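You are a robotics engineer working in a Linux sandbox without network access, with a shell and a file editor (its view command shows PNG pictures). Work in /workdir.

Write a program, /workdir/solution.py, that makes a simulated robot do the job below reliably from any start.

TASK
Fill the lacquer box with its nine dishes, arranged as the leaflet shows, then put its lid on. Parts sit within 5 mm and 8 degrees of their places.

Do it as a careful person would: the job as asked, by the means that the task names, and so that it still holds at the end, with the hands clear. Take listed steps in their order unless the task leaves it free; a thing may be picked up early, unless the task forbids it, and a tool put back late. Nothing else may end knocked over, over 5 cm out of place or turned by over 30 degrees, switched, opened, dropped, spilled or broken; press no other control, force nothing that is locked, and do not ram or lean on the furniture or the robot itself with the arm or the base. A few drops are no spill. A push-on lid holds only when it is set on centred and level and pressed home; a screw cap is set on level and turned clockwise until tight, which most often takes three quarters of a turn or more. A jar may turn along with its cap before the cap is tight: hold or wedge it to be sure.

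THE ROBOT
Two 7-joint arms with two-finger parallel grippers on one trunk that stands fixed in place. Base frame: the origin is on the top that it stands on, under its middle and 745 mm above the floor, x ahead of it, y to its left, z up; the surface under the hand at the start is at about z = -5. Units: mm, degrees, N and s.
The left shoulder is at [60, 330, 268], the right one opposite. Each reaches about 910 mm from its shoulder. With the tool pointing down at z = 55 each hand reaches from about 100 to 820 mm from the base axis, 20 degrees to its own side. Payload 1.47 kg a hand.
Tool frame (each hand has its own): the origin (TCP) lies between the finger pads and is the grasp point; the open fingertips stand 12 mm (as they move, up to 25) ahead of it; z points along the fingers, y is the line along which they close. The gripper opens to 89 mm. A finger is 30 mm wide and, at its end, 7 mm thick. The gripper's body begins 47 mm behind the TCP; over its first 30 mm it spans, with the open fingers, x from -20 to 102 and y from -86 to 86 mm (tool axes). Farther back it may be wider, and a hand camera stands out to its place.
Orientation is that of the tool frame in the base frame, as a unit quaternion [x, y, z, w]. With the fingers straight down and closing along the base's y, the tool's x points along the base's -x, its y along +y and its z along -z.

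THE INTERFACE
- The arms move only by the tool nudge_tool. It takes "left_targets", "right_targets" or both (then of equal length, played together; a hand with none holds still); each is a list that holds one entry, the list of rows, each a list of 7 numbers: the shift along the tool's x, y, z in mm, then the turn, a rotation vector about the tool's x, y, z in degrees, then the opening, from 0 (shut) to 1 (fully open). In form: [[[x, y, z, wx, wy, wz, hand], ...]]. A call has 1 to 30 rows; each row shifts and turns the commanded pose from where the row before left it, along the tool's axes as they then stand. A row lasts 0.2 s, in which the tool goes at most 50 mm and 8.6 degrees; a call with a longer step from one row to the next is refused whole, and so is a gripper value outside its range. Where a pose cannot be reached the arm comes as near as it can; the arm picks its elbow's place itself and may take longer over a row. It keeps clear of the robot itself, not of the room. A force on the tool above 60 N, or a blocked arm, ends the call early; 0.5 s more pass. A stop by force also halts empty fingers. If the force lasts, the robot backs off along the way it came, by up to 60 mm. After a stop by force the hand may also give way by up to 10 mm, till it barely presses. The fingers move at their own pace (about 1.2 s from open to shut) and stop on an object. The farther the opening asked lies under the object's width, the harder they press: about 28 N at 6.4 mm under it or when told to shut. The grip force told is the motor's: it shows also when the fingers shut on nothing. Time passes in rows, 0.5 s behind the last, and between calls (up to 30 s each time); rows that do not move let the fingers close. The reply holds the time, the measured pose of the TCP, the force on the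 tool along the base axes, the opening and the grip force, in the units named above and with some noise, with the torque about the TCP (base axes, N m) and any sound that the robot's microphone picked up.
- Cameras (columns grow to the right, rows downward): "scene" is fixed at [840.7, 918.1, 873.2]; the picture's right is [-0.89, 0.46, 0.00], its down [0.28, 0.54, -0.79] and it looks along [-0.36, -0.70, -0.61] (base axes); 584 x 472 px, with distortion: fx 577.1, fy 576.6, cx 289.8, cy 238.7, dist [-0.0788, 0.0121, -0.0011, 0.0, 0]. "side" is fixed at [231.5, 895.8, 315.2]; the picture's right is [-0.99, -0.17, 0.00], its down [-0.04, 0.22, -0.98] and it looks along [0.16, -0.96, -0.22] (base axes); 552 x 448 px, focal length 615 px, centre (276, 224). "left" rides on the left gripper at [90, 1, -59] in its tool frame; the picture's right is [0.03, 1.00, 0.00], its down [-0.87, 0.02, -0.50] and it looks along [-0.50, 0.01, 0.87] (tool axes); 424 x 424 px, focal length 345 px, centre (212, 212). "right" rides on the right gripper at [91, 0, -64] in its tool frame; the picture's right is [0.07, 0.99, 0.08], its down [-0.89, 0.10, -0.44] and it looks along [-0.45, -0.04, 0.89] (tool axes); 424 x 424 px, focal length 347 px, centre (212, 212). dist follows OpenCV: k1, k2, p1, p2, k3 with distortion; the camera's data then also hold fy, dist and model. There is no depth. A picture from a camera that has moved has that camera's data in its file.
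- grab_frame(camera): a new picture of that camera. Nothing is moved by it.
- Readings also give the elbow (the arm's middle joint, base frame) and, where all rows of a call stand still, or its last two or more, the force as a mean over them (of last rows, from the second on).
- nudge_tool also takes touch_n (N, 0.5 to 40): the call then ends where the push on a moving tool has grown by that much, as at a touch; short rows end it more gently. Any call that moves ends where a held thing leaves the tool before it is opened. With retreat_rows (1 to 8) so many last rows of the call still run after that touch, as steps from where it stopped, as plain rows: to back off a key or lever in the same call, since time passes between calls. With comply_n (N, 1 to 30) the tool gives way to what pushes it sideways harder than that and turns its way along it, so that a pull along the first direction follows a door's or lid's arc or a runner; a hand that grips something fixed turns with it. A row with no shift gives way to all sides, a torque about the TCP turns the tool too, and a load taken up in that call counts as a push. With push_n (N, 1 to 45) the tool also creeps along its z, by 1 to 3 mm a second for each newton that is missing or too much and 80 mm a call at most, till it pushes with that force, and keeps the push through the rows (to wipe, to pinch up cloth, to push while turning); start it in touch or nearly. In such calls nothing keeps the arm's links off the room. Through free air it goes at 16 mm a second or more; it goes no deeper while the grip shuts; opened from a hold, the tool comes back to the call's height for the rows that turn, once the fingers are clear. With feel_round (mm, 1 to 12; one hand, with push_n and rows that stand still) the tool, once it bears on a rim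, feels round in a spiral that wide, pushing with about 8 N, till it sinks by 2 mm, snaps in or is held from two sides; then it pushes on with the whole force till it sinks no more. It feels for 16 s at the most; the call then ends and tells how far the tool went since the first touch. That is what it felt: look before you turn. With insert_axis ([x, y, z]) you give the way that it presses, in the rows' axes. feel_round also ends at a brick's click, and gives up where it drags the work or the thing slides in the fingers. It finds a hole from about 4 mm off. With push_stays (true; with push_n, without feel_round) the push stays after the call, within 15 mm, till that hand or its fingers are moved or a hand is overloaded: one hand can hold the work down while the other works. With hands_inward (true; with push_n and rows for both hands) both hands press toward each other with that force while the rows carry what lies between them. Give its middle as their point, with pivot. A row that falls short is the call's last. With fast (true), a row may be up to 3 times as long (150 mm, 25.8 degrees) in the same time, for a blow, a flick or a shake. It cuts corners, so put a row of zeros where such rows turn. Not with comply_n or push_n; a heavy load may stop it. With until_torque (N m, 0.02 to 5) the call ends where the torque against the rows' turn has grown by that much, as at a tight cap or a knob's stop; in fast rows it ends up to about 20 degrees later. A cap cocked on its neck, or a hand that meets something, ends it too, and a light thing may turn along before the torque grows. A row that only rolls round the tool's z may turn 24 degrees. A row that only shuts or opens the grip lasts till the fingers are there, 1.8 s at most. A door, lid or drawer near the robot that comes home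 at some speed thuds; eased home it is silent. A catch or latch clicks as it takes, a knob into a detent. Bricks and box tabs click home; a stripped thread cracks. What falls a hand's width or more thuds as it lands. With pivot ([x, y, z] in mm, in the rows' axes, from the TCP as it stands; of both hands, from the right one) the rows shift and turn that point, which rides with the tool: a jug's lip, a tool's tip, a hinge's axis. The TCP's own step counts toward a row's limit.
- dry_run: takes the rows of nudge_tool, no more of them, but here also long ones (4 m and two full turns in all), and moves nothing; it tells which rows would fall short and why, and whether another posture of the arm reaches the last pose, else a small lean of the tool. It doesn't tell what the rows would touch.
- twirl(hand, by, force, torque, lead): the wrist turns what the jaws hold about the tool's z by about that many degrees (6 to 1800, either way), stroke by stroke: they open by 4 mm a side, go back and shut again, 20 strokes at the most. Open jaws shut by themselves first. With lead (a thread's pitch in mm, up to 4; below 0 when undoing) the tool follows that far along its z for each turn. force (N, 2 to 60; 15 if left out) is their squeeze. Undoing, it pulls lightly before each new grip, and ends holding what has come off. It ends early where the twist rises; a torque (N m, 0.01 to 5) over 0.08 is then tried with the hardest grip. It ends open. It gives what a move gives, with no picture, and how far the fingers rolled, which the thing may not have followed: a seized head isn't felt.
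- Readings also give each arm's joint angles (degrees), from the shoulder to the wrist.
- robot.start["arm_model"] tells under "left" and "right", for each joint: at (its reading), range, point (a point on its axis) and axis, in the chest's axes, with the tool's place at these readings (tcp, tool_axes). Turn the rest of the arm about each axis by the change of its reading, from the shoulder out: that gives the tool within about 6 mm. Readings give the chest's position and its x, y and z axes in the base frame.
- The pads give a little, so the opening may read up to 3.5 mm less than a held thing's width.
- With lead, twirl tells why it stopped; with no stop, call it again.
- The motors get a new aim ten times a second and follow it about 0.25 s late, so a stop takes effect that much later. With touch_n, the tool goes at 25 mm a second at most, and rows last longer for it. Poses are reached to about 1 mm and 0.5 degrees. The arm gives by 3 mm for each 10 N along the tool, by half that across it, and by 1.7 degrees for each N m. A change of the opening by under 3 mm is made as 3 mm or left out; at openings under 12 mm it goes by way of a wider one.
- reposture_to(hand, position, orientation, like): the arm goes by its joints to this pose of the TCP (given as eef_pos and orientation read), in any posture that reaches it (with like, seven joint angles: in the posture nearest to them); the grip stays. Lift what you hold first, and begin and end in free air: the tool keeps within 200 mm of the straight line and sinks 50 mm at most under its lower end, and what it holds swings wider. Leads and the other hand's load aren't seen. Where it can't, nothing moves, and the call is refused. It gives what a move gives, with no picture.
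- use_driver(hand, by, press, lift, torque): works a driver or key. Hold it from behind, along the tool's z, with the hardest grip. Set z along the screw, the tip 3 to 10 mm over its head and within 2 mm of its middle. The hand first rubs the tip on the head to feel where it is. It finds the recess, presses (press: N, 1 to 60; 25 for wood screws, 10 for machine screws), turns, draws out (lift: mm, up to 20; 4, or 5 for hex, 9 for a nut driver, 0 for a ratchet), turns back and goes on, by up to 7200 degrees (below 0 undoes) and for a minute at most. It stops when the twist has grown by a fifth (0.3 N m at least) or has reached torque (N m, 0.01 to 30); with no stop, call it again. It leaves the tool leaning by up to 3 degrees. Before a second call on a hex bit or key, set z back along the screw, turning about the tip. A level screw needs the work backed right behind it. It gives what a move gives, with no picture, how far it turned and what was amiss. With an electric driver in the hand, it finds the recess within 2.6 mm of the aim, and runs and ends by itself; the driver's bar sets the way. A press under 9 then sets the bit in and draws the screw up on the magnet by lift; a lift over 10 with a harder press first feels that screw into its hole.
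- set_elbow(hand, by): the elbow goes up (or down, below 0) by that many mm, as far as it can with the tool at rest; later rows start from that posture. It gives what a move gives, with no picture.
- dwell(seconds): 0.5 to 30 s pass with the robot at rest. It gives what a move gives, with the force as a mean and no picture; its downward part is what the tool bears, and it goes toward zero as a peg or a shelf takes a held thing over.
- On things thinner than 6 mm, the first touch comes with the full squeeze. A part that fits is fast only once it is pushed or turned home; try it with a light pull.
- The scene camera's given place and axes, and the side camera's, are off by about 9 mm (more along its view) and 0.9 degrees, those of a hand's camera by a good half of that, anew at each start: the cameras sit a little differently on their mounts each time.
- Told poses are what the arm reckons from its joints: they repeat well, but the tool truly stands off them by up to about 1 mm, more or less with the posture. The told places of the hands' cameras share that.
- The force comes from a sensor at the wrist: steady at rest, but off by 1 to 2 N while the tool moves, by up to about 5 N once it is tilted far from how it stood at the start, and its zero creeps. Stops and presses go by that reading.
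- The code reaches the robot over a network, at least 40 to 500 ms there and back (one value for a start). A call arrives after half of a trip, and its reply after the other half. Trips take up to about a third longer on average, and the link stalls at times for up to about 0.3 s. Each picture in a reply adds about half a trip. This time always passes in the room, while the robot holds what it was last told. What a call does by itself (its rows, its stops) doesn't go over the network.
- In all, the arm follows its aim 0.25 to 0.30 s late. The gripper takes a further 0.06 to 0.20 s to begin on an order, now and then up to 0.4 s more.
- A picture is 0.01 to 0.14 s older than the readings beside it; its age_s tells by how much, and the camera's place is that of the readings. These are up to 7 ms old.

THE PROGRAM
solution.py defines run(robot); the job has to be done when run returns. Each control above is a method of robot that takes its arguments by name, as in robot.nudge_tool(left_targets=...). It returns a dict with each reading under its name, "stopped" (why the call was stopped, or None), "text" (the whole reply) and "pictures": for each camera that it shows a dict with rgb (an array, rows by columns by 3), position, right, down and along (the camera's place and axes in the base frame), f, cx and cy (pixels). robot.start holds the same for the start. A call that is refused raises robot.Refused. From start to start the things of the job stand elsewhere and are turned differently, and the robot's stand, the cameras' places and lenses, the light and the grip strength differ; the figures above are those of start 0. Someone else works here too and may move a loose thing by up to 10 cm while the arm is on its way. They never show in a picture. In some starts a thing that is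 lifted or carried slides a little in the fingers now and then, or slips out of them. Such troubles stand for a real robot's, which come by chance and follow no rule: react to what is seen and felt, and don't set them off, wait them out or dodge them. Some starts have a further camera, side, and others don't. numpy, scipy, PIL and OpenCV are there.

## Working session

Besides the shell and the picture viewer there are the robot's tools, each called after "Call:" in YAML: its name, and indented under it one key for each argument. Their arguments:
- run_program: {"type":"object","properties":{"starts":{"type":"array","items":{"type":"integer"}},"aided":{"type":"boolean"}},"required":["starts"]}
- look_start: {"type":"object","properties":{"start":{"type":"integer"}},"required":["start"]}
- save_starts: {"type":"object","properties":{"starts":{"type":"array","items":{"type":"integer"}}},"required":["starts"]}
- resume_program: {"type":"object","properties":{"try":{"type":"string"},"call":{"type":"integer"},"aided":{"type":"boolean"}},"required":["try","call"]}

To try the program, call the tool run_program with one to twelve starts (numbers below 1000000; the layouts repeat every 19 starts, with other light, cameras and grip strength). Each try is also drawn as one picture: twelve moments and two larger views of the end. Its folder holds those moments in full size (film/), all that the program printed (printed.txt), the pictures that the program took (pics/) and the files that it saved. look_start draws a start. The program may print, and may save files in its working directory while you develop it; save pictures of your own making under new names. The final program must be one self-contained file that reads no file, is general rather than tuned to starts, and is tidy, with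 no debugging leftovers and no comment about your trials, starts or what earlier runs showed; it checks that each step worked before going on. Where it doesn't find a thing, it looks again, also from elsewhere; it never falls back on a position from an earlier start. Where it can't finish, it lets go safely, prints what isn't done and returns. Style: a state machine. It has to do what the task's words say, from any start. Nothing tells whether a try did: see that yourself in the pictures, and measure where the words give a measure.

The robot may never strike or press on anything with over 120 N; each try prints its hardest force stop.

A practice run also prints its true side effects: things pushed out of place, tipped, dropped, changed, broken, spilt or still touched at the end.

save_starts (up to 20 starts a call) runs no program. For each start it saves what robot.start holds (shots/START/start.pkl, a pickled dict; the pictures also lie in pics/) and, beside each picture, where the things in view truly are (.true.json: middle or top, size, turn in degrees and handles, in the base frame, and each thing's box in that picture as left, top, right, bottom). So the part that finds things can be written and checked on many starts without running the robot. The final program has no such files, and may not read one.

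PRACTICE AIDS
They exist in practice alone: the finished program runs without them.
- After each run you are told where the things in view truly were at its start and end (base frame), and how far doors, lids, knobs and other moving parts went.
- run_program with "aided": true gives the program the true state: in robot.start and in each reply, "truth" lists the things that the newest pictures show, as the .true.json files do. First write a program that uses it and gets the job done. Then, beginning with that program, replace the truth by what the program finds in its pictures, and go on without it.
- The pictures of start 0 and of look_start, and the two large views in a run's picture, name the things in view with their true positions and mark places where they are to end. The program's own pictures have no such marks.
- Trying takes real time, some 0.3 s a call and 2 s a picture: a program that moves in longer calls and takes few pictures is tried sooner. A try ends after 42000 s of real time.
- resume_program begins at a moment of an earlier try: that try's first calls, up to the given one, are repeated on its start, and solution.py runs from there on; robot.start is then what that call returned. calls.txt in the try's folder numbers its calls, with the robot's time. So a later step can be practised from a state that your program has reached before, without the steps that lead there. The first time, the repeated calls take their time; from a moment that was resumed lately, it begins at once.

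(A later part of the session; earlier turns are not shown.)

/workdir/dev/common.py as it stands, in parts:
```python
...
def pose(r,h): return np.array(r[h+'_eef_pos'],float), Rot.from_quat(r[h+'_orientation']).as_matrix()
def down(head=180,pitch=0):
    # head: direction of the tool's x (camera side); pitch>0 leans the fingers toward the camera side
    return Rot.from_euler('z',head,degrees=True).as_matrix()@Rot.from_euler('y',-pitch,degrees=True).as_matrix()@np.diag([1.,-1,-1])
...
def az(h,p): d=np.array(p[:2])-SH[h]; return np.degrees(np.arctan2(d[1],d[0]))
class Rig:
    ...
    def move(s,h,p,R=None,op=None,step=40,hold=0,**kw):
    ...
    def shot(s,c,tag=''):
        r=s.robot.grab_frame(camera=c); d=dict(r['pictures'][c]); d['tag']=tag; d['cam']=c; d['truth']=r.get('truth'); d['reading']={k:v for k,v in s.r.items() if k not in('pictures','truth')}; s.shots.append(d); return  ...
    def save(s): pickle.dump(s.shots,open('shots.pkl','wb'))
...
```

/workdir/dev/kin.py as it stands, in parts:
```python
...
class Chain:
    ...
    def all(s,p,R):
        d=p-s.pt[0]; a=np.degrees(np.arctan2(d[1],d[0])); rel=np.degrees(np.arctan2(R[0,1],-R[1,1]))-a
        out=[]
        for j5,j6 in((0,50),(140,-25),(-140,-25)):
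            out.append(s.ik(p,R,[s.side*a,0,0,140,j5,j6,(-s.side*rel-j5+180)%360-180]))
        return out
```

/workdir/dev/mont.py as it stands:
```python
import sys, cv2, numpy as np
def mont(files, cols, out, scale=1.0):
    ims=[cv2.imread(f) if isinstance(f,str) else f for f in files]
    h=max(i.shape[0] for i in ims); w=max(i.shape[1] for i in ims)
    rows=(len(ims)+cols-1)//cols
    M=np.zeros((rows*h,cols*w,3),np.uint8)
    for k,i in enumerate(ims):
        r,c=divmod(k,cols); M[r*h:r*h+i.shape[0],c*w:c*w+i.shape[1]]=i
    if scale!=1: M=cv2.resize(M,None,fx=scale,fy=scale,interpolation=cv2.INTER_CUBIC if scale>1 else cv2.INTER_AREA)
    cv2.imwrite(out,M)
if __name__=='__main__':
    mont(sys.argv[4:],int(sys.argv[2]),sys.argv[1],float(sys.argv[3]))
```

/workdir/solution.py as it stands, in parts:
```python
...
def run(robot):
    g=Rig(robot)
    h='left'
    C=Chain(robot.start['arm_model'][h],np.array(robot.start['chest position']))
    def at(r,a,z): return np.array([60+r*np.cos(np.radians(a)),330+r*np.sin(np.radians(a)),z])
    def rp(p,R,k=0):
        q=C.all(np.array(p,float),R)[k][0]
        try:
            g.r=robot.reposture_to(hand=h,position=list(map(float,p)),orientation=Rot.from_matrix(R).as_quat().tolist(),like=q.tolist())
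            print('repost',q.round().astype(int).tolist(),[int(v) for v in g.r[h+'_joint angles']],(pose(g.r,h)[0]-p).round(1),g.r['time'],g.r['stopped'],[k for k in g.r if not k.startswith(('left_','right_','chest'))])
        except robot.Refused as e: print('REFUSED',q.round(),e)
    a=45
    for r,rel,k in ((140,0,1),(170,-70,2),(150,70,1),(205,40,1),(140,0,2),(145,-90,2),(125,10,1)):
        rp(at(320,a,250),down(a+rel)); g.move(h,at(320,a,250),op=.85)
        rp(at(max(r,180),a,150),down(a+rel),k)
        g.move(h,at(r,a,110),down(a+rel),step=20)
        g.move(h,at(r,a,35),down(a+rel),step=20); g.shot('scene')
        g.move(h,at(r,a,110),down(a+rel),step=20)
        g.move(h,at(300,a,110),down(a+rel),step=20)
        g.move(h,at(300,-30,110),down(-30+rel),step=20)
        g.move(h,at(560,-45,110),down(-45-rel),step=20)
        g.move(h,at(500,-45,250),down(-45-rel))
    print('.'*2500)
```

Call:
run_program:
  starts: [13]

```text
start 13: the program ran to its end; ended at 175 s after 77 calls; force stops 0; side effects: none; picture: runs/007_start13/film.png
truly, at the start (base frame, mm): lacquer box base middle [402.0, -23.0, 7.0], turned -92.0 degrees; jujube dish middle [518.0, -303.0, 12.0], turned 76.0 degrees; rice puff dish middle [179.0, 80.0, 12.0], turned -158.0 degrees; ginkgo nut dish middle [312.0, -422.0, 12.0], turned -55.0 degrees; dried apricot dish middle [405.0, -312.0, 12.0], turned 2.0 degrees; black sesame sweet dish middle [558.0, 146.0, 12.0], turned -161.0 degrees; pine pollen sweet dish middle [450.0, -201.0, 12.0], turned -102.0 degrees; berry sweet dish middle [207.0, -114.0, 12.0], turned 175.0 degrees; walnut dish middle [428.0, 131.0, 12.0], turned 14.0 degrees; pine nut cup middle [293.0, -221.0, 20.0], turned 15.0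 degrees; lacquer box lid middle [506.0, 326.0, 37.0], turned 28.0 degrees; lacquer box leaflet middle [709.0, -26.0, 123.0], turned -91.0 degrees; shed crock middle [693.0, -557.0, 75.0], turned -132.0 degrees
truly, at the end (base frame, mm): lacquer box base middle [402.0, -23.0, 7.0], turned -92.0 degrees; jujube dish middle [518.0, -303.0, 12.0], turned 76.0 degrees; rice puff dish middle [179.0, 80.0, 12.0], turned -158.0 degrees; ginkgo nut dish middle [312.0, -422.0, 12.0], turned -55.0 degrees; dried apricot dish middle [405.0, -312.0, 12.0], turned 2.0 degrees; black sesame sweet dish middle [558.0, 146.0, 12.0], turned -161.0 degrees; pine pollen sweet dish middle [450.0, -201.0, 12.0], turned -102.0 degrees; berry sweet dish middle [207.0, -114.0, 12.0], turned 175.0 degrees; walnut dish middle [428.0, 131.0, 12.0], turned 14.0 degrees; pine nut cup middle [293.0, -221.0, 20.0], turned 15.0 degrees; lacquer box lid middle [506.0, 326.0, 37.0], turned 28.0 degrees; lacquer box leaflet middle [709.0, -26.0, 123.0], turned -91.0 degrees; shed crock middle [693.0, -557.0, 75.0], turned -132.0 degrees
........................................................................................................................................................................................................................................................................................................................................................................................................................................................................................................................................................................................................................................................................................................................................................................................................................................................................................................................................................................................................................................................................................................................................................................................................................................................................................................................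...........................................................................................................................................................................................................................................................................................................................................................................................................................................................................................................................................................................................................................................................................................................................................................................................................................................................................................................................................................................................................................................................................................................................................................................................................................................................................
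```

```bash
cd /workdir; grep -v '250. \]\|^\.\.\.' runs/007_start13/printed.txt | sed -e 's/ F \[[^]]*\] gap [0-9.]* [0-9.]*//' -e 's/\] \[[^]]*\] None/]/' -e "s/\['stopped.*//" | cut -c1-260; python3 dev/mont.py view/a.png 3 1 $(ls runs/007_start13/pics/*scene.png | sed -n 2,4p)
```

```text
repost [-45, -31, 0, 141, 0, 69, 0] [-44, -30, 0, 141, 0, 69, 0] [-0.6  0.1 -0.1] 3.8 None 
repost [18, -34, -43, 154, 152, -56, -139] [20, -35, -44, 154, 150, -56, -136] [ 0.2 -0.4  0.2] 9.2 None 
move left [159. 429. 110.] err [ 0.1  0.4 -0.5] t 10.4 [16, -38, -40, 165, 148, -50, -130]
move left [159. 429.  35.] err [-0.1 -0.5  0.2] t 11.8 [24, -19, -53, 168, 145, -28, -131]
move left [159. 429. 110.] err [-0.2  0.3  1.2] t 13.3 [15, -38, -40, 164, 149, -50, -132]
move left [272.1 542.1 110. ] err [ 0.2  0.3 -1.6] t 15.6 [65, -27, -94, 133, 143, -49, -140]
move left [319.8 180.  110. ] err [-0.3 -0.5 -0.2] t 20.0 [141, -26, -96, 132, 145, -50, -141]
move left [456. -66. 110.] err [-53.4  95.1   0.5] t 22.6 [175, -73, -90, 98, 106, -87, -126]
repost [-45, -31, 0, 141, 0, 69, -70] [-44, -30, 0, 141, 0, 69, -70] [-0.5  0.5 -0.8] 28.9 None 
repost [-108, -34, 43, 154, -152, -56, 69] [-106, -34, 42, 153, -152, -55, 69] [-0.3 -0.2 -0.1] 34.5 None 
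move left [180.2 450.2 110. ] err [ 0.1 -0.5 -0.1] t 35.7 [-104, -28, 43, 158, -153, -46, 71]
move left [180.2 450.2  35. ] err [-0.1  0.4  0.3] t 37.1 [-116, -9, 63, 160, -160, -25, 82]
move left [180.2 450.2 110. ] err [ 0.5 -0.2  0.6] t 38.6 [-102, -27, 42, 158, -154, -45, 72]
move left [272.1 542.1 110. ] err [ 0.2  0.4 -1.2] t 40.6 [-157, -22, 99, 132, -149, -48, 76]
move left [319.8 180.  110. ] err [ 1.1 -0.3  1.2] t 45.0 [-79, -29, 92, 133, -141, -51, 67]
move left [456. -66. 110.] err [-29.2  55.8   0.6] t 48.4 [-99, -80, 86, 82, -98, -94, 175]
repost [-45, -30, 0, 141, 0, 69, 70] [-44, -30, 0, 141, 0, 68, 70] [-0.2 -0.1 -0.5] 53.6 None 
repost [18, -34, -43, 154, 152, -56, -69] [18, -35, -43, 154, 151, -56, -67] [-0.5 -0.7  0.4] 58.7 None 
move left [166.1 436.1 110. ] err [ 0.7  0.9 -0.5] t 59.9 [16, -35, -42, 162, 149, -49, -64]
move left [166.1 436.1  35. ] err [-1.  -0.4  0.2] t 61.3 [26, -17, -56, 166, 147, -27, -64]
move left [166.1 436.1 110. ] err [ 0.  -0.5  0.2] t 62.8 [16, -35, -41, 163, 149, -49, -63]
move left [272.1 542.1 110. ] err [-0.1  0.4 -0.4] t 65.0 [67, -23, -98, 132, 148, -48, -75]
move left [319.8 180.  110. ] err [ 0.3 -0.3 -0.2] t 69.5 [141, -22, -98, 132, 149, -48, -75]
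move left [456. -66. 110.] err [-51.3  94.5   0.7] t 72.7 [175, -73, -90, 98, 106, -87, -142]
repost [-45, -31, 0, 141, 0, 69, 40] [-44, -30, 0, 141, 0, 69, 40] [-0.6 -0.3 -0.6] 78.8 None 
repost [22, -30, -50, 149, 152, -55, -102] [24, -30, -51, 149, 151, -55, -99] [-0.2  0.5 -0.2] 83.6 None 
move left [205. 475. 110.] err [ 0.   0.1 -0.1] t 84.6 [28, -25, -58, 152, 149, -46, -100]
move left [205. 475.  35.] err [ 0.4 -0.5  0.2] t 86.1 [56, -14, -90, 154, 149, -28, -101]
move left [205. 475. 110.] err [0.1 0.5 0.4] t 87.6 [29, -27, -58, 152, 147, -47, -97]
move left [272.1 542.1 110. ] err [ 0.2 -0.1 -0.8] t 89.2 [67, -23, -98, 132, 148, -48, -105]
move left [319.8 180.  110. ] err [ 0.4 -0.5 -1.6] t 93.7 [143, -22, -99, 132, 149, -48, -105]
move left [456. -66. 110.] err [-51.5  94.4  -0.8] t 96.3 [175, -73, -90, 98, 106, -87, -135]
repost [-45, -31, 0, 141, 0, 69, 0] [-44, -30, 0, 141, 0, 68, 0] [-0.6  0.1 -0.5] 102.5 None 
repost [-108, -34, 43, 154, -152, -56, 139] [-108, -34, 43, 153, -151, -56, 138] [-0.1  0.1 -0.4] 107.7 None 
move left [159. 429. 110.] err [0.2 0.1 0.4] t 109.2 [-95, -33, 33, 163, -155, -47, 142]
move left [159. 429.  35.] err [ 0.6 -0.3  0. ] t 110.7 [-96, -12, 41, 166, -159, -24, 150]
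move left [159. 429. 110.] err [-0.8 -0.6  0.7] t 112.2 [-93, -32, 32, 163, -156, -47, 143]
move left [272.1 542.1 110. ] err [ 0.2  0.7 -0.6] t 114.6 [-155, -25, 96, 133, -145, -49, 141]
move left [319.8 180.  110. ] err [ 1.   0.3 -0.5] t 119.0 [-78, -32, 90, 134, -137, -53, 133]
move left [456. -66. 110.] err [ 0.5  0.7 -0.9] t 122.6 [-118, -72, 114, 42, -119, -87, 158]
repost [-45, -31, 0, 141, 0, 69, -90] [-42, -30, -2, 141, -1, 68, -88] [-0.8 -0.1 -0.1] 130.1 None 
repost [-108, -34, 43, 154, -152, -56, 49] [-106, -33, 43, 153, -153, -55, 50] [-0.4 -0.3 -0.5] 135.3 None 
move left [162.5 432.5 110. ] err [2.6 2.7 4.1] t 136.8 [-96, -31, 34, 161, -155, -47, 52]
move left [162.5 432.5  35. ] err [ 2.7  2.8 79.3] t 137.7 [-96, -31, 34, 161, -155, -47, 52]
move left [162.5 432.5 110. ] err [2.7 2.8 4.3] t 138.6 [-96, -31, 34, 161, -155, -47, 52]
move left [272.1 542.1 110. ] err [1.  0.2 0. ] t 140.9 [-161, -17, 106, 131, -156, -46, 64]
move left [319.8 180.  110. ] err [-0.9 -0.3  1.5] t 145.3 [-78, -29, 92, 133, -141, -51, 47]
move left [456. -66. 110.] err [-35.8  66.1  -0.3] t 149.1 [-97, -81, 85, 87, -98, -94, 175]
REFUSED [-45. -31.   0. 141.   0.  69.  10.] it found no way there; nothing moved
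repost [18, -34, -43, 154, 152, -56, -129] [20, -35, -44, 154, 150, -56, -126] [ 0.5 -0.3 -0.1] 161.0 None 
move left [148.4 418.4 110. ] err [ 0.1 -0.2 -0.4] t 162.4 [14, -41, -36, 167, 150, -51, -119]
move left [148.4 418.4  35. ] err [-0.4 -0.3 51.4] t 163.4 [15, -37, -38, 169, 147, -45, -118]
move left [148.4 418.4 110. ] err [-0.1 -0.3  0.6] t 164.5 [14, -41, -36, 167, 149, -52, -119]
move left [272.1 542.1 110. ] err [ 0.8  0.6 -0.9] t 166.9 [66, -24, -97, 132, 147, -49, -133]
move left [319.8 180.  110. ] err [-0.7  0.3 -1. ] t 171.4 [141, -25, -96, 133, 146, -49, -132]
move left [456. -66. 110.] err [-51.8  94.7  -0.4] t 174.0 [175, -76, -87, 98, 103, -90, -127]
```

View /workdir/view/a.png

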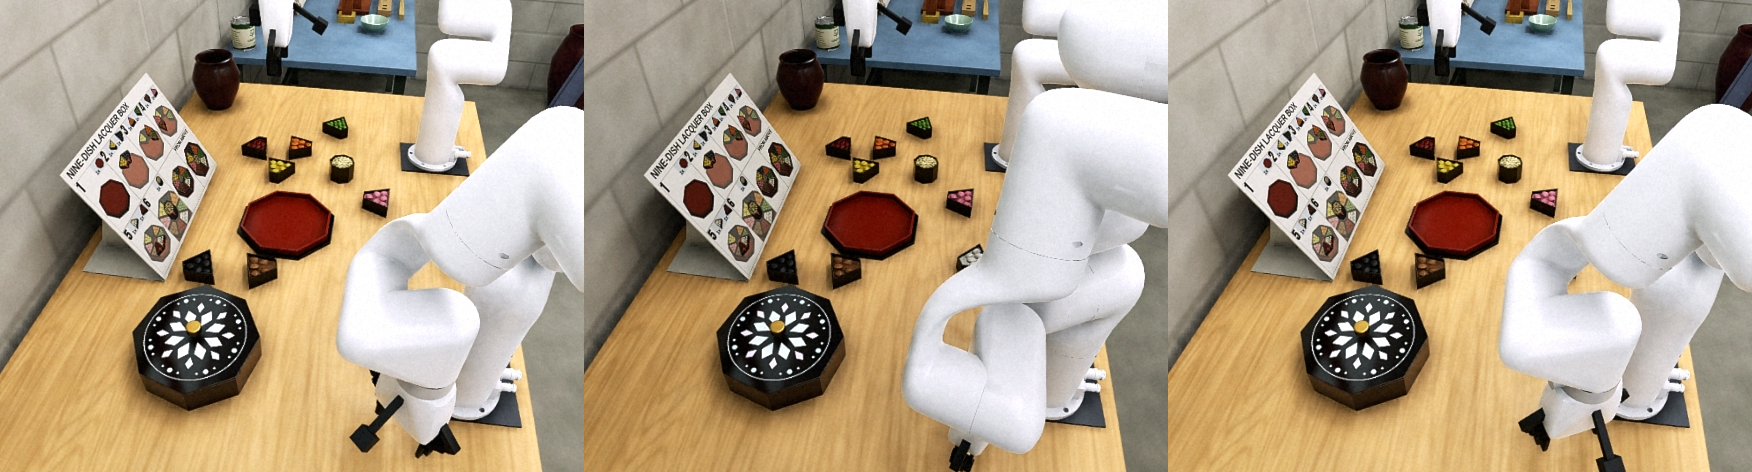

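```bash
cd /workdir; cat dev/common.py dev/kin.py > solution.py; cat >> solution.py <<'E'
def run(robot):
    import builtins; builtins_print=builtins.print
    g=Rig(robot); globals()['print']=lambda *a,**k:None
    for h,sg in (('left',1),('right',-1)):
        C=Chain(robot.start['arm_model'][h],np.array(robot.start['chest position']))
        g.move(h,pose(g.r,h)[0]+[-20,0,100])
        p=np.array([300,210*sg,430.]); R=down(az(h,p)-sg*144)
        q=C.all(p,R)[0][0]
        g.r=robot.reposture_to(hand=h,position=p.tolist(),orientation=Rot.from_matrix(R).as_quat().tolist(),like=q.tolist())
    g.shot('scene','survey')
    for k in range(5):
        if k: g.r=robot.nudge_tool(left_targets=[[[0,0,0,0,0,-12,1]]*6+[[0,0,0,0,0,0,1]]],right_targets=[[[0,0,0,0,0,12,1]]*6+[[0,0,0,0,0,0,1]]])
        g.shot('left','survey'); g.shot('right','survey')
    builtins_print(g.r['left_joint angles'],g.r['right_joint angles'])
    g.save()
E
```

```text
(no output)
```

Call:
run_program:
  starts: [1,2,3,5,7,8,11,14,15,16,17,18]
  aided: true

```text
start 1: the program ran to its end; ended at 19 s after 19 calls; force stops 0; side effects: none; picture: runs/008_start1/film.png
truly, at the start (base frame, mm): lacquer box base middle [412.0, 49.0, 2.0], turned -106.0 degrees; jujube dish middle [356.0, 567.0, 7.0], turned 159.0 degrees; rice puff dish middle [385.0, -204.0, 7.0], turned 1.0 degrees; ginkgo nut dish middle [278.0, 205.0, 7.0], turned 142.0 degrees; dried apricot dish middle [320.0, -127.0, 7.0], turned 16.0 degrees; black sesame sweet dish middle [280.0, 397.0, 7.0], turned -177.0 degrees; pine pollen sweet dish middle [200.0, -220.0, 7.0], turned 40.0 degrees; berry sweet dish middle [230.0, 97.0, 7.0], turned 68.0 degrees; walnut dish middle [201.0, 513.0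, 7.0], turned -27.0 degrees; pine nut cup middle [120.0, -37.0, 15.0], turned 152.0 degrees; lacquer box lid middle [669.0, 461.0, 32.0], turned 141.0 degrees; lacquer box leaflet middle [642.0, -19.0, 122.0], turned -109.0 degrees
truly, at the end (base frame, mm): lacquer box base middle [412.0, 49.0, 2.0], turned -106.0 degrees; jujube dish middle [356.0, 567.0, 7.0], turned 159.0 degrees; rice puff dish middle [385.0, -204.0, 7.0], turned 1.0 degrees; ginkgo nut dish middle [278.0, 205.0, 7.0], turned 142.0 degrees; dried apricot dish middle [320.0, -127.0, 7.0], turned 16.0 degrees; black sesame sweet dish middle [280.0, 397.0, 7.0], turned -177.0 degrees; pine pollen sweet dish middle [200.0, -220.0, 7.0], turned 40.0 degrees; berry sweet dish middle [230.0, 97.0, 7.0], turned 68.0 degrees; walnut dish middle [201.0, 513.0, 7.0], turned -27.0 degrees; pine nut cup middle [120.0, -37.0, 15.0], turned 152.0 degrees; lacquer box lid middle [669.0, 461.0, 32.0], turned 141.0 degrees
[-59.8, -60.1, 33.8, 111.1, 33.6, 119.5, 94.4] [-62.1, -61.4, 33.8, 110.8, 34.5, 120.8, 92.5]

start 2: the program ran to its end; ended at 22 s after 19 calls; force stops 0; side effects: none; picture: runs/008_start2/film.png
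truly, at the start (base frame, mm): lacquer box base middle [312.0, 219.0, 4.0], turned 102.0 degrees; jujube dish middle [245.0, 62.0, 9.0], turned 70.0 degrees; rice puff dish middle [205.0, -149.0, 9.0], turned 100.0 degrees; ginkgo nut dish middle [307.0, -38.0, 9.0], turned -97.0 degrees; dried apricot dish middle [120.0, 66.0, 9.0], turned 33.0 degrees; black sesame sweet dish middle [-13.0, 483.0, 9.0], turned -111.0 degrees; pine pollen sweet dish middle [114.0, 210.0, 9.0], turned -129.0 degrees; berry sweet dish middle [308.0, -154.0, 9.0], turned 74.0 degrees; walnut dish middle [187.0, 392.0, 9.0], turned -71.0 degrees; pine nut cup middle [346.0, 449.0, 17.0], turned -6.0 degrees; lacquer box lid middle [221.0, 681.0, 33.0], turned 39.0 degrees; lacquer box leaflet middle [536.0, 265.0, 136.0], turned -83.0 degrees; shed crock middle [666.0, -263.0, 72.0], turned -68.0 degrees
truly, at the end (base frame, mm): lacquer box base middle [312.0, 219.0, 4.0], turned 102.0 degrees; jujube dish middle [245.0, 62.0, 9.0], turned 70.0 degrees; rice puff dish middle [205.0, -149.0, 9.0], turned 100.0 degrees; ginkgo nut dish middle [307.0, -38.0, 9.0], turned -97.0 degrees; dried apricot dish middle [120.0, 66.0, 9.0], turned 33.0 degrees; black sesame sweet dish middle [-13.0, 483.0, 9.0], turned -111.0 degrees; pine pollen sweet dish middle [114.0, 210.0, 9.0], turned -129.0 degrees; berry sweet dish middle [308.0, -154.0, 9.0], turned 74.0 degrees; walnut dish middle [187.0, 392.0, 9.0], turned -71.0 degrees; pine nut cup middle [346.0, 449.0, 17.0], turned -6.0 degrees; lacquer box lid middle [221.0, 681.0, 33.0], turned 39.0 degrees; lacquer box leaflet middle [536.0, 265.0, 136.0], turned -83.0 degrees
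[-60.3, -60.5, 33.6, 111.3, 34.0, 119.7, 94.0] [-60.4, -60.2, 34.0, 110.9, 33.8, 119.9, 94.1]

start 3: the program ran to its end; ended at 18 s after 19 calls; force stops 0; side effects: none; picture: runs/008_start3/film.png
truly, at the start (base frame, mm): lacquer box base middle [349.0, -18.0, 5.0], turned -76.0 degrees; jujube dish middle [242.0, 227.0, 11.0], turned 145.0 degrees; rice puff dish middle [114.0, 64.0, 11.0], turned -33.0 degrees; ginkgo nut dish middle [360.0, 139.0, 11.0], turned 76.0 degrees; dried apricot dish middle [391.0, -190.0, 11.0], turned 123.0 degrees; black sesame sweet dish middle [148.0, -73.0, 11.0], turned -16.0 degrees; pine pollen sweet dish middle [229.0, -203.0, 11.0], turned 76.0 degrees; berry sweet dish middle [81.0, 198.0, 11.0], turned 121.0 degrees; walnut dish middle [484.0, -291.0, 11.0], turned 77.0 degrees; pine nut cup middle [291.0, -401.0, 18.0], turned -65.0 degrees; lacquer box lid middle [385.0, 420.0, 34.0], turned 36.0 degrees; lacquer box leaflet middle [609.0, 68.0, 123.0], turned -84.0 degrees; shed crock middle [701.0, -417.0, 74.0], turned -64.0 degrees
truly, at the end (base frame, mm): lacquer box base middle [349.0, -18.0, 5.0], turned -76.0 degrees; jujube dish middle [242.0, 227.0, 11.0], turned 145.0 degrees; rice puff dish middle [114.0, 64.0, 11.0], turned -33.0 degrees; ginkgo nut dish middle [360.0, 139.0, 11.0], turned 76.0 degrees; dried apricot dish middle [391.0, -190.0, 11.0], turned 123.0 degrees; black sesame sweet dish middle [148.0, -73.0, 11.0], turned -16.0 degrees; pine pollen sweet dish middle [229.0, -203.0, 11.0], turned 76.0 degrees; berry sweet dish middle [81.0, 198.0, 11.0], turned 121.0 degrees; walnut dish middle [484.0, -291.0, 11.0], turned 77.0 degrees; pine nut cup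 middle [291.0, -401.0, 18.0], turned -65.0 degrees; lacquer box lid middle [385.0, 420.0, 34.0], turned 36.0 degrees
[-60.1, -60.4, 33.8, 111.2, 33.8, 119.6, 93.9] [-59.8, -60.3, 33.8, 111.2, 33.7, 119.5, 94.3]

start 5: the program ran to its end; ended at 20 s after 19 calls; force stops 0; side effects: none; picture: runs/008_start5/film.png
truly, at the start (base frame, mm): lacquer box base middle [468.0, -101.0, 4.0], turned -88.0 degrees; jujube dish middle [620.0, -253.0, 10.0], turned -129.0 degrees; rice puff dish middle [271.0, 151.0, 10.0], turned 106.0 degrees; ginkgo nut dish middle [329.0, -249.0, 10.0], turned 42.0 degrees; dried apricot dish middle [492.0, -312.0, 10.0], turned -34.0 degrees; black sesame sweet dish middle [498.0, -520.0, 10.0], turned -86.0 degrees; pine pollen sweet dish middle [227.0, 25.0, 10.0], turned -153.0 degrees; berry sweet dish middle [251.0, 275.0, 10.0], turned -59.0 degrees; walnut dish middle [460.0, 83.0, 10.0], turned -108.0 degrees; pine nut cup middle [205.0, -423.0, 18.0], turned -66.0 degrees; lacquer box lid middle [460.0, 346.0, 35.0], turned -84.0 degrees; lacquer box leaflet middle [741.0, -71.0, 134.0], turned -76.0 degrees
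truly, at the end (base frame, mm): lacquer box base middle [468.0, -101.0, 4.0], turned -88.0 degrees; jujube dish middle [620.0, -253.0, 10.0], turned -129.0 degrees; rice puff dish middle [271.0, 151.0, 10.0], turned 106.0 degrees; ginkgo nut dish middle [329.0, -249.0, 10.0], turned 42.0 degrees; dried apricot dish middle [492.0, -312.0, 10.0], turned -34.0 degrees; black sesame sweet dish middle [498.0, -520.0, 10.0], turned -86.0 degrees; pine pollen sweet dish middle [227.0, 25.0, 10.0], turned -153.0 degrees; berry sweet dish middle [251.0, 275.0, 10.0], turned -59.0 degrees; walnut dish middle [460.0, 83.0, 10.0], turned -108.0 degrees; pine nut cup middle [205.0, -423.0, 18.0], turned -66.0 degrees; lacquer box lid middle [460.0, 346.0, 35.0], turned -84.0 degrees
[-59.7, -60.1, 33.8, 111.2, 33.6, 119.4, 94.4] [-59.8, -60.1, 33.9, 111.0, 33.6, 119.5, 94.4]

start 7: the program ran to its end; ended at 26 s after 19 calls; force stops 0; side effects: none; picture: runs/008_start7/film.png
truly, at the start (base frame, mm): lacquer box base middle [343.0, 59.0, 11.0], turned -95.0 degrees; jujube dish middle [144.0, 166.0, 17.0], turned 18.0 degrees; rice puff dish middle [42.0, 143.0, 17.0], turned 60.0 degrees; ginkgo nut dish middle [77.0, -210.0, 17.0], turned 156.0 degrees; dried apricot dish middle [295.0, 458.0, 17.0], turned -43.0 degrees; black sesame sweet dish middle [284.0, 267.0, 17.0], turned 65.0 degrees; pine pollen sweet dish middle [464.0, 239.0, 17.0], turned -135.0 degrees; berry sweet dish middle [164.0, -183.0, 17.0], turned -33.0 degrees; walnut dish middle [398.0, -299.0, 17.0], turned 52.0 degrees; pine nut cup middle [153.0, 56.0, 25.0], turned 168.0 degrees; lacquer box lid middle [505.0, 430.0, 43.0], turned -172.0 degrees; lacquer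 box leaflet middle [625.0, -58.0, 126.0], turned -95.0 degrees
truly, at the end (base frame, mm): lacquer box base middle [343.0, 59.0, 11.0], turned -95.0 degrees; jujube dish middle [144.0, 166.0, 17.0], turned 18.0 degrees; rice puff dish middle [42.0, 143.0, 17.0], turned 60.0 degrees; ginkgo nut dish middle [77.0, -210.0, 17.0], turned 156.0 degrees; dried apricot dish middle [295.0, 458.0, 17.0], turned -43.0 degrees; black sesame sweet dish middle [284.0, 267.0, 17.0], turned 65.0 degrees; pine pollen sweet dish middle [464.0, 239.0, 17.0], turned -135.0 degrees; berry sweet dish middle [164.0, -183.0, 17.0], turned -33.0 degrees; walnut dish middle [398.0, -299.0, 17.0], turned 52.0 degrees; pine nut cup middle [153.0, 56.0, 25.0], turned 168.0 degrees; lacquer box lid middle [505.0, 430.0, 43.0], turned -172.0 degrees
[-60.1, -60.4, 33.7, 111.2, 33.9, 119.7, 94.0] [-60.3, -60.4, 33.9, 111.1, 33.7, 119.7, 94.2]

start 8: the program ran to its end; ended at 16 s after 19 calls; force stops 0; side effects: none; picture: runs/008_start8/film.png
truly, at the start (base frame, mm): lacquer box base middle [362.0, -60.0, 1.0], turned -63.0 degrees; jujube dish middle [25.0, 212.0, 6.0], turned 80.0 degrees; rice puff dish middle [515.0, -309.0, 6.0], turned -97.0 degrees; ginkgo nut dish middle [141.0, 68.0, 6.0], turned -105.0 degrees; dried apricot dish middle [114.0, -74.0, 6.0], turned 30.0 degrees; black sesame sweet dish middle [355.0, -468.0, 6.0], turned 131.0 degrees; pine pollen sweet dish middle [510.0, -201.0, 6.0], turned -103.0 degrees; berry sweet dish middle [298.0, -350.0, 6.0], turned -1.0 degrees; walnut dish middle [294.0, 174.0, 6.0], turned -131.0 degrees; pine nut cup middle [168.0, -156.0, 13.0], turned -72.0 degrees; lacquer box lid middle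 [293.0, 357.0, 29.0], turned 176.0 degrees; lacquer box leaflet middle [611.0, 64.0, 129.0], turned -62.0 degrees
truly, at the end (base frame, mm): lacquer box base middle [362.0, -60.0, 1.0], turned -63.0 degrees; jujube dish middle [25.0, 212.0, 6.0], turned 80.0 degrees; rice puff dish middle [515.0, -309.0, 6.0], turned -97.0 degrees; ginkgo nut dish middle [141.0, 68.0, 6.0], turned -105.0 degrees; dried apricot dish middle [114.0, -74.0, 6.0], turned 30.0 degrees; black sesame sweet dish middle [355.0, -468.0, 6.0], turned 131.0 degrees; pine pollen sweet dish middle [510.0, -201.0, 6.0], turned -103.0 degrees; berry sweet dish middle [298.0, -350.0, 6.0], turned -1.0 degrees; walnut dish middle [294.0, 174.0, 6.0], turned -131.0 degrees; pine nut cup middle [168.0, -156.0, 13.0], turned -72.0 degrees; lacquer box lid middle [293.0, 357.0, 29.0], turned 176.0 degrees
[-59.8, -60.3, 33.8, 111.2, 33.7, 119.4, 94.4] [-59.9, -60.4, 33.8, 111.1, 33.7, 119.5, 94.4]

start 11: the program ran to its end; ended at 14 s after 19 calls; force stops 0; side effects: none; picture: runs/008_start11/film.png
truly, at the start (base frame, mm): lacquer box base middle [346.0, -111.0, 6.0], turned -139.0 degrees; jujube dish middle [375.0, 322.0, 12.0], turned 160.0 degrees; rice puff dish middle [595.0, -319.0, 12.0], turned -156.0 degrees; ginkgo nut dish middle [199.0, -404.0, 12.0], turned -34.0 degrees; dried apricot dish middle [153.0, 109.0, 12.0], turned 19.0 degrees; black sesame sweet dish middle [585.0, -223.0, 12.0], turned -146.0 degrees; pine pollen sweet dish middle [146.0, 194.0, 12.0], turned 66.0 degrees; berry sweet dish middle [540.0, 45.0, 12.0], turned -111.0 degrees; walnut dish middle [430.0, -319.0, 12.0], turned 150.0 degrees; pine nut cup middle [463.0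, -489.0, 20.0], turned 16.0 degrees; lacquer box lid middle [574.0, 314.0, 37.0], turned 64.0 degrees; lacquer box leaflet middle [742.0, -168.0, 127.0], turned -78.0 degrees
truly, at the end (base frame, mm): lacquer box base middle [346.0, -111.0, 6.0], turned -139.0 degrees; jujube dish middle [375.0, 322.0, 12.0], turned 160.0 degrees; rice puff dish middle [595.0, -319.0, 12.0], turned -156.0 degrees; ginkgo nut dish middle [199.0, -404.0, 12.0], turned -34.0 degrees; dried apricot dish middle [153.0, 109.0, 12.0], turned 19.0 degrees; black sesame sweet dish middle [585.0, -223.0, 12.0], turned -146.0 degrees; pine pollen sweet dish middle [146.0, 194.0, 12.0], turned 66.0 degrees; berry sweet dish middle [540.0, 45.0, 12.0], turned -111.0 degrees; walnut dish middle [430.0, -319.0, 12.0], turned 150.0 degrees; pine nut cup middle [463.0, -489.0, 20.0], turned 16.0 degrees; lacquer box lid middle [574.0, 314.0, 37.0], turned 64.0 degrees
[-60.1, -60.3, 33.7, 111.2, 34.0, 119.6, 93.9] [-60.2, -60.1, 33.9, 110.9, 33.6, 119.8, 93.9]

start 14: the program ran to its end; ended at 16 s after 19 calls; force stops 0; side effects: none; picture: runs/008_start14/film.png
truly, at the start (base frame, mm): lacquer box base middle [270.0, -25.0, 10.0], turned -102.0 degrees; jujube dish middle [350.0, -230.0, 16.0], turned -109.0 degrees; rice puff dish middle [518.0, 83.0, 16.0], turned 116.0 degrees; ginkgo nut dish middle [442.0, -190.0, 16.0], turned 55.0 degrees; dried apricot dish middle [467.0, 213.0, 16.0], turned 179.0 degrees; black sesame sweet dish middle [217.0, 215.0, 16.0], turned 143.0 degrees; pine pollen sweet dish middle [503.0, -69.0, 16.0], turned 88.0 degrees; berry sweet dish middle [403.0, 132.0, 16.0], turned -82.0 degrees; walnut dish middle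 [292.0, -398.0, 16.0], turned -22.0 degrees; pine nut cup middle [225.0, -207.0, 24.0], turned -64.0 degrees; lacquer box lid middle [692.0, 295.0, 42.0], turned -24.0 degrees; lacquer box leaflet middle [680.0, -93.0, 135.0], turned -100.0 degrees
truly, at the end (base frame, mm): lacquer box base middle [270.0, -25.0, 10.0], turned -102.0 degrees; jujube dish middle [350.0, -230.0, 16.0], turned -109.0 degrees; rice puff dish middle [518.0, 83.0, 16.0], turned 116.0 degrees; ginkgo nut dish middle [442.0, -190.0, 16.0], turned 55.0 degrees; dried apricot dish middle [467.0, 213.0, 16.0], turned 179.0 degrees; black sesame sweet dish middle [217.0, 215.0, 16.0], turned 143.0 degrees; pine pollen sweet dish middle [503.0, -69.0, 16.0], turned 88.0 degrees; berry sweet dish middle [403.0, 132.0, 16.0], turned -82.0 degrees; walnut dish middle [292.0, -398.0, 16.0], turned -22.0 degrees; pine nut cup middle [225.0, -207.0, 24.0], turned -64.0 degrees; lacquer box lid middle [692.0, 295.0, 42.0], turned -24.0 degrees
[-60.4, -60.5, 33.9, 111.0, 33.8, 119.8, 93.8] [-60.2, -60.5, 33.7, 111.1, 33.8, 119.6, 93.9]

start 15: the program ran to its end; ended at 16 s after 19 calls; force stops 0; side effects: none; picture: runs/008_start15/film.png
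truly, at the start (base frame, mm): lacquer box base middle [317.0, 121.0, 4.0], turned -142.0 degrees; jujube dish middle [489.0, 442.0, 10.0], turned -52.0 degrees; rice puff dish middle [390.0, -50.0, 10.0], turned -33.0 degrees; ginkgo nut dish middle [133.0, 87.0, 10.0], turned 19.0 degrees; dried apricot dish middle [223.0, -35.0, 10.0], turned 128.0 degrees; black sesame sweet dish middle [166.0, -177.0, 10.0], turned 104.0 degrees; pine pollen sweet dish middle [488.0, 196.0, 10.0], turned -137.0 degrees; berry sweet dish middle [418.0, 316.0, 10.0], turned -142.0 degrees; walnut dish middle [539.0, 298.0, 10.0], turned -135.0 degrees; pine nut cup middle [78.0, 158.0, 18.0], turned 87.0 degrees; lacquer box lid middle [725.0, 183.0, 36.0], turned 41.0 degrees; lacquer box leaflet middle [428.0, -235.0, 122.0], turned -140.0 degrees
truly, at the end (base frame, mm): lacquer box base middle [317.0, 121.0, 4.0], turned -142.0 degrees; jujube dish middle [489.0, 442.0, 10.0], turned -52.0 degrees; rice puff dish middle [390.0, -50.0, 10.0], turned -33.0 degrees; ginkgo nut dish middle [133.0, 87.0, 10.0], turned 19.0 degrees; dried apricot dish middle [223.0, -35.0, 10.0], turned 128.0 degrees; black sesame sweet dish middle [166.0, -177.0, 10.0], turned 104.0 degrees; pine pollen sweet dish middle [488.0, 196.0, 10.0], turned -137.0 degrees; berry sweet dish middle [418.0, 316.0, 10.0], turned -142.0 degrees; walnut dish middle [539.0, 298.0, 10.0], turned -135.0 degrees; pine nut cup middle [78.0, 158.0, 18.0], turned 87.0 degrees; lacquer box lid middle [725.0, 183.0, 36.0], turned 41.0 degrees; lacquer box leaflet middle [428.0, -235.0, 122.0], turned -140.0 degrees
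[-60.1, -60.5, 33.7, 111.2, 33.8, 119.6, 94.0] [-60.2, -60.5, 33.8, 111.2, 33.7, 119.6, 93.8]

start 16: the program ran to its end; ended at 18 s after 19 calls; force stops 0; side effects: none; picture: runs/008_start16/film.png
truly, at the start (base frame, mm): lacquer box base middle [400.0, -18.0, 1.0], turned 23.0 degrees; jujube dish middle [289.0, -241.0, 6.0], turned -72.0 degrees; rice puff dish middle [234.0, -358.0, 6.0], turned 95.0 degrees; ginkgo nut dish middle [207.0, -21.0, 6.0], turned -88.0 degrees; dried apricot dish middle [196.0, 136.0, 6.0], turned 114.0 degrees; black sesame sweet dish middle [292.0, 366.0, 6.0], turned -82.0 degrees; pine pollen sweet dish middle [387.0, -351.0, 6.0], turned 20.0 degrees; berry sweet dish middle [398.0, -214.0, 6.0], turned 12.0 degrees; walnut dish middle [147.0, -127.0, 6.0], turned 107.0 degrees; pine nut cup middle [222.0, 252.0, 13.0], turned 145.0 degrees; lacquer box lid middle [504.0, 373.0, 29.0], turned -8.0 degrees; lacquer box leaflet middle [660.0, -127.0, 117.0], turned -97.0 degrees
truly, at the end (base frame, mm): lacquer box base middle [400.0, -18.0, 1.0], turned 23.0 degrees; jujube dish middle [289.0, -241.0, 6.0], turned -72.0 degrees; rice puff dish middle [234.0, -358.0, 6.0], turned 95.0 degrees; ginkgo nut dish middle [207.0, -21.0, 6.0], turned -88.0 degrees; dried apricot dish middle [196.0, 136.0, 6.0], turned 114.0 degrees; black sesame sweet dish middle [292.0, 366.0, 6.0], turned -82.0 degrees; pine pollen sweet dish middle [387.0, -351.0, 6.0], turned 20.0 degrees; berry sweet dish middle [398.0, -214.0, 6.0], turned 12.0 degrees; walnut dish middle [147.0, -127.0, 6.0], turned 107.0 degrees; pine nut cup middle [222.0, 252.0, 13.0], turned 145.0 degrees; lacquer box lid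 middle [504.0, 373.0, 29.0], turned -8.0 degrees
[-60.3, -60.5, 33.8, 111.0, 33.9, 119.7, 93.9] [-60.3, -60.4, 33.9, 111.0, 33.7, 119.8, 93.9]

start 17: the program ran to its end; ended at 29 s after 19 calls; force stops 0; side effects: none; picture: runs/008_start17/film.png
truly, at the start (base frame, mm): lacquer box base middle [464.0, 84.0, 2.0], turned 49.0 degrees; jujube dish middle [128.0, -38.0, 8.0], turned 131.0 degrees; rice puff dish middle [245.0, 158.0, 8.0], turned 64.0 degrees; ginkgo nut dish middle [493.0, -81.0, 8.0], turned -38.0 degrees; dried apricot dish middle [279.0, 63.0, 8.0], turned -106.0 degrees; black sesame sweet dish middle [258.0, -140.0, 8.0], turned -86.0 degrees; pine pollen sweet dish middle [364.0, 305.0, 8.0], turned 16.0 degrees; berry sweet dish middle [259.0, 338.0, 8.0], turned -170.0 degrees; walnut dish middle [384.0, -181.0, 8.0], turned 145.0 degrees; pine nut cup middle [375.0, 516.0, 15.0], turned 152.0 degrees; lacquer box lid middle [614.0, 484.0, 32.0], turned -133.0 degrees; lacquer box leaflet middle [702.0, 39.0, 127.0], turned -101.0 degrees; shed crock middle [594.0, -417.0, 72.0], turned -103.0 degrees
truly, at the end (base frame, mm): lacquer box base middle [464.0, 84.0, 2.0], turned 49.0 degrees; jujube dish middle [128.0, -38.0, 8.0], turned 131.0 degrees; rice puff dish middle [245.0, 158.0, 8.0], turned 64.0 degrees; ginkgo nut dish middle [493.0, -81.0, 8.0], turned -38.0 degrees; dried apricot dish middle [279.0, 63.0, 8.0], turned -106.0 degrees; black sesame sweet dish middle [258.0, -140.0, 8.0], turned -86.0 degrees; pine pollen sweet dish middle [364.0, 305.0, 8.0], turned 16.0 degrees; berry sweet dish middle [259.0, 338.0, 8.0], turned -170.0 degrees; walnut dish middle [384.0, -181.0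, 8.0], turned 145.0 degrees; pine nut cup middle [375.0, 516.0, 15.0], turned 152.0 degrees; lacquer box lid middle [614.0, 484.0, 32.0], turned -133.0 degrees
[-59.5, -60.0, 33.8, 111.3, 33.6, 119.2, 94.4] [-59.7, -60.2, 33.8, 111.2, 33.6, 119.3, 94.3]

start 18: the program ran to its end; ended at 16 s after 19 calls; force stops 0; side effects: none; picture: runs/008_start18/film.png
truly, at the start (base frame, mm): lacquer box base middle [431.0, -124.0, 10.0], turned 107.0 degrees; jujube dish middle [430.0, -284.0, 15.0], turned -109.0 degrees; rice puff dish middle [197.0, -450.0, 15.0], turned 8.0 degrees; ginkgo nut dish middle [505.0, 38.0, 15.0], turned -20.0 degrees; dried apricot dish middle [406.0, -437.0, 15.0], turned -143.0 degrees; black sesame sweet dish middle [368.0, 159.0, 15.0], turned -170.0 degrees; pine pollen sweet dish middle [513.0, -272.0, 15.0], turned -35.0 degrees; berry sweet dish middle [175.0, 163.0, 15.0], turned -173.0 degrees; walnut dish middle [299.0, 312.0, 15.0], turned 136.0 degrees; pine nut cup middle [216.0, 32.0, 22.0], turned 144.0 degrees; lacquer box lid middle [481.0, 362.0, 39.0], turned 59.0 degrees; lacquer box leaflet middle [680.0, -43.0, 124.0], turned -89.0 degrees; shed crock middle [678.0, -647.0, 76.0], turned -33.0 degrees
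truly, at the end (base frame, mm): lacquer box base middle [431.0, -124.0, 10.0], turned 107.0 degrees; jujube dish middle [430.0, -284.0, 15.0], turned -109.0 degrees; rice puff dish middle [197.0, -450.0, 15.0], turned 8.0 degrees; ginkgo nut dish middle [505.0, 38.0, 15.0], turned -20.0 degrees; dried apricot dish middle [406.0, -437.0, 15.0], turned -143.0 degrees; black sesame sweet dish middle [368.0, 159.0, 15.0], turned -170.0 degrees; pine pollen sweet dish middle [513.0, -272.0, 15.0], turned -35.0 degrees; berry sweet dish middle [175.0, 163.0, 15.0], turned -173.0 degrees; walnut dish middle [299.0, 312.0, 15.0], turned 136.0 degrees; pine nut cup middle [216.0, 32.0, 22.0], turned 144.0 degrees; lacquer box lid middle [481.0, 362.0, 39.0], turned 59.0 degrees
[-59.9, -60.2, 33.8, 111.0, 33.6, 119.6, 94.3] [-60.2, -60.3, 33.9, 111.1, 33.7, 119.7, 93.9]
```

```bash
cd /workdir; python3 -c "
import pickle,cv2,sys
sys.path.insert(0,'dev')
from mont import mont
I=[]
for n in (2,15):
    S=pickle.load(open(f'runs/008_start{n}/shots.pkl','rb'))
    I+=[s['rgb'][::-1,::-1,::-1].copy() for c in('left','right') for s in S if s['cam']==c]
mont(I,5,'view/a.png',.9)
"
```

```text
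(no output)
```

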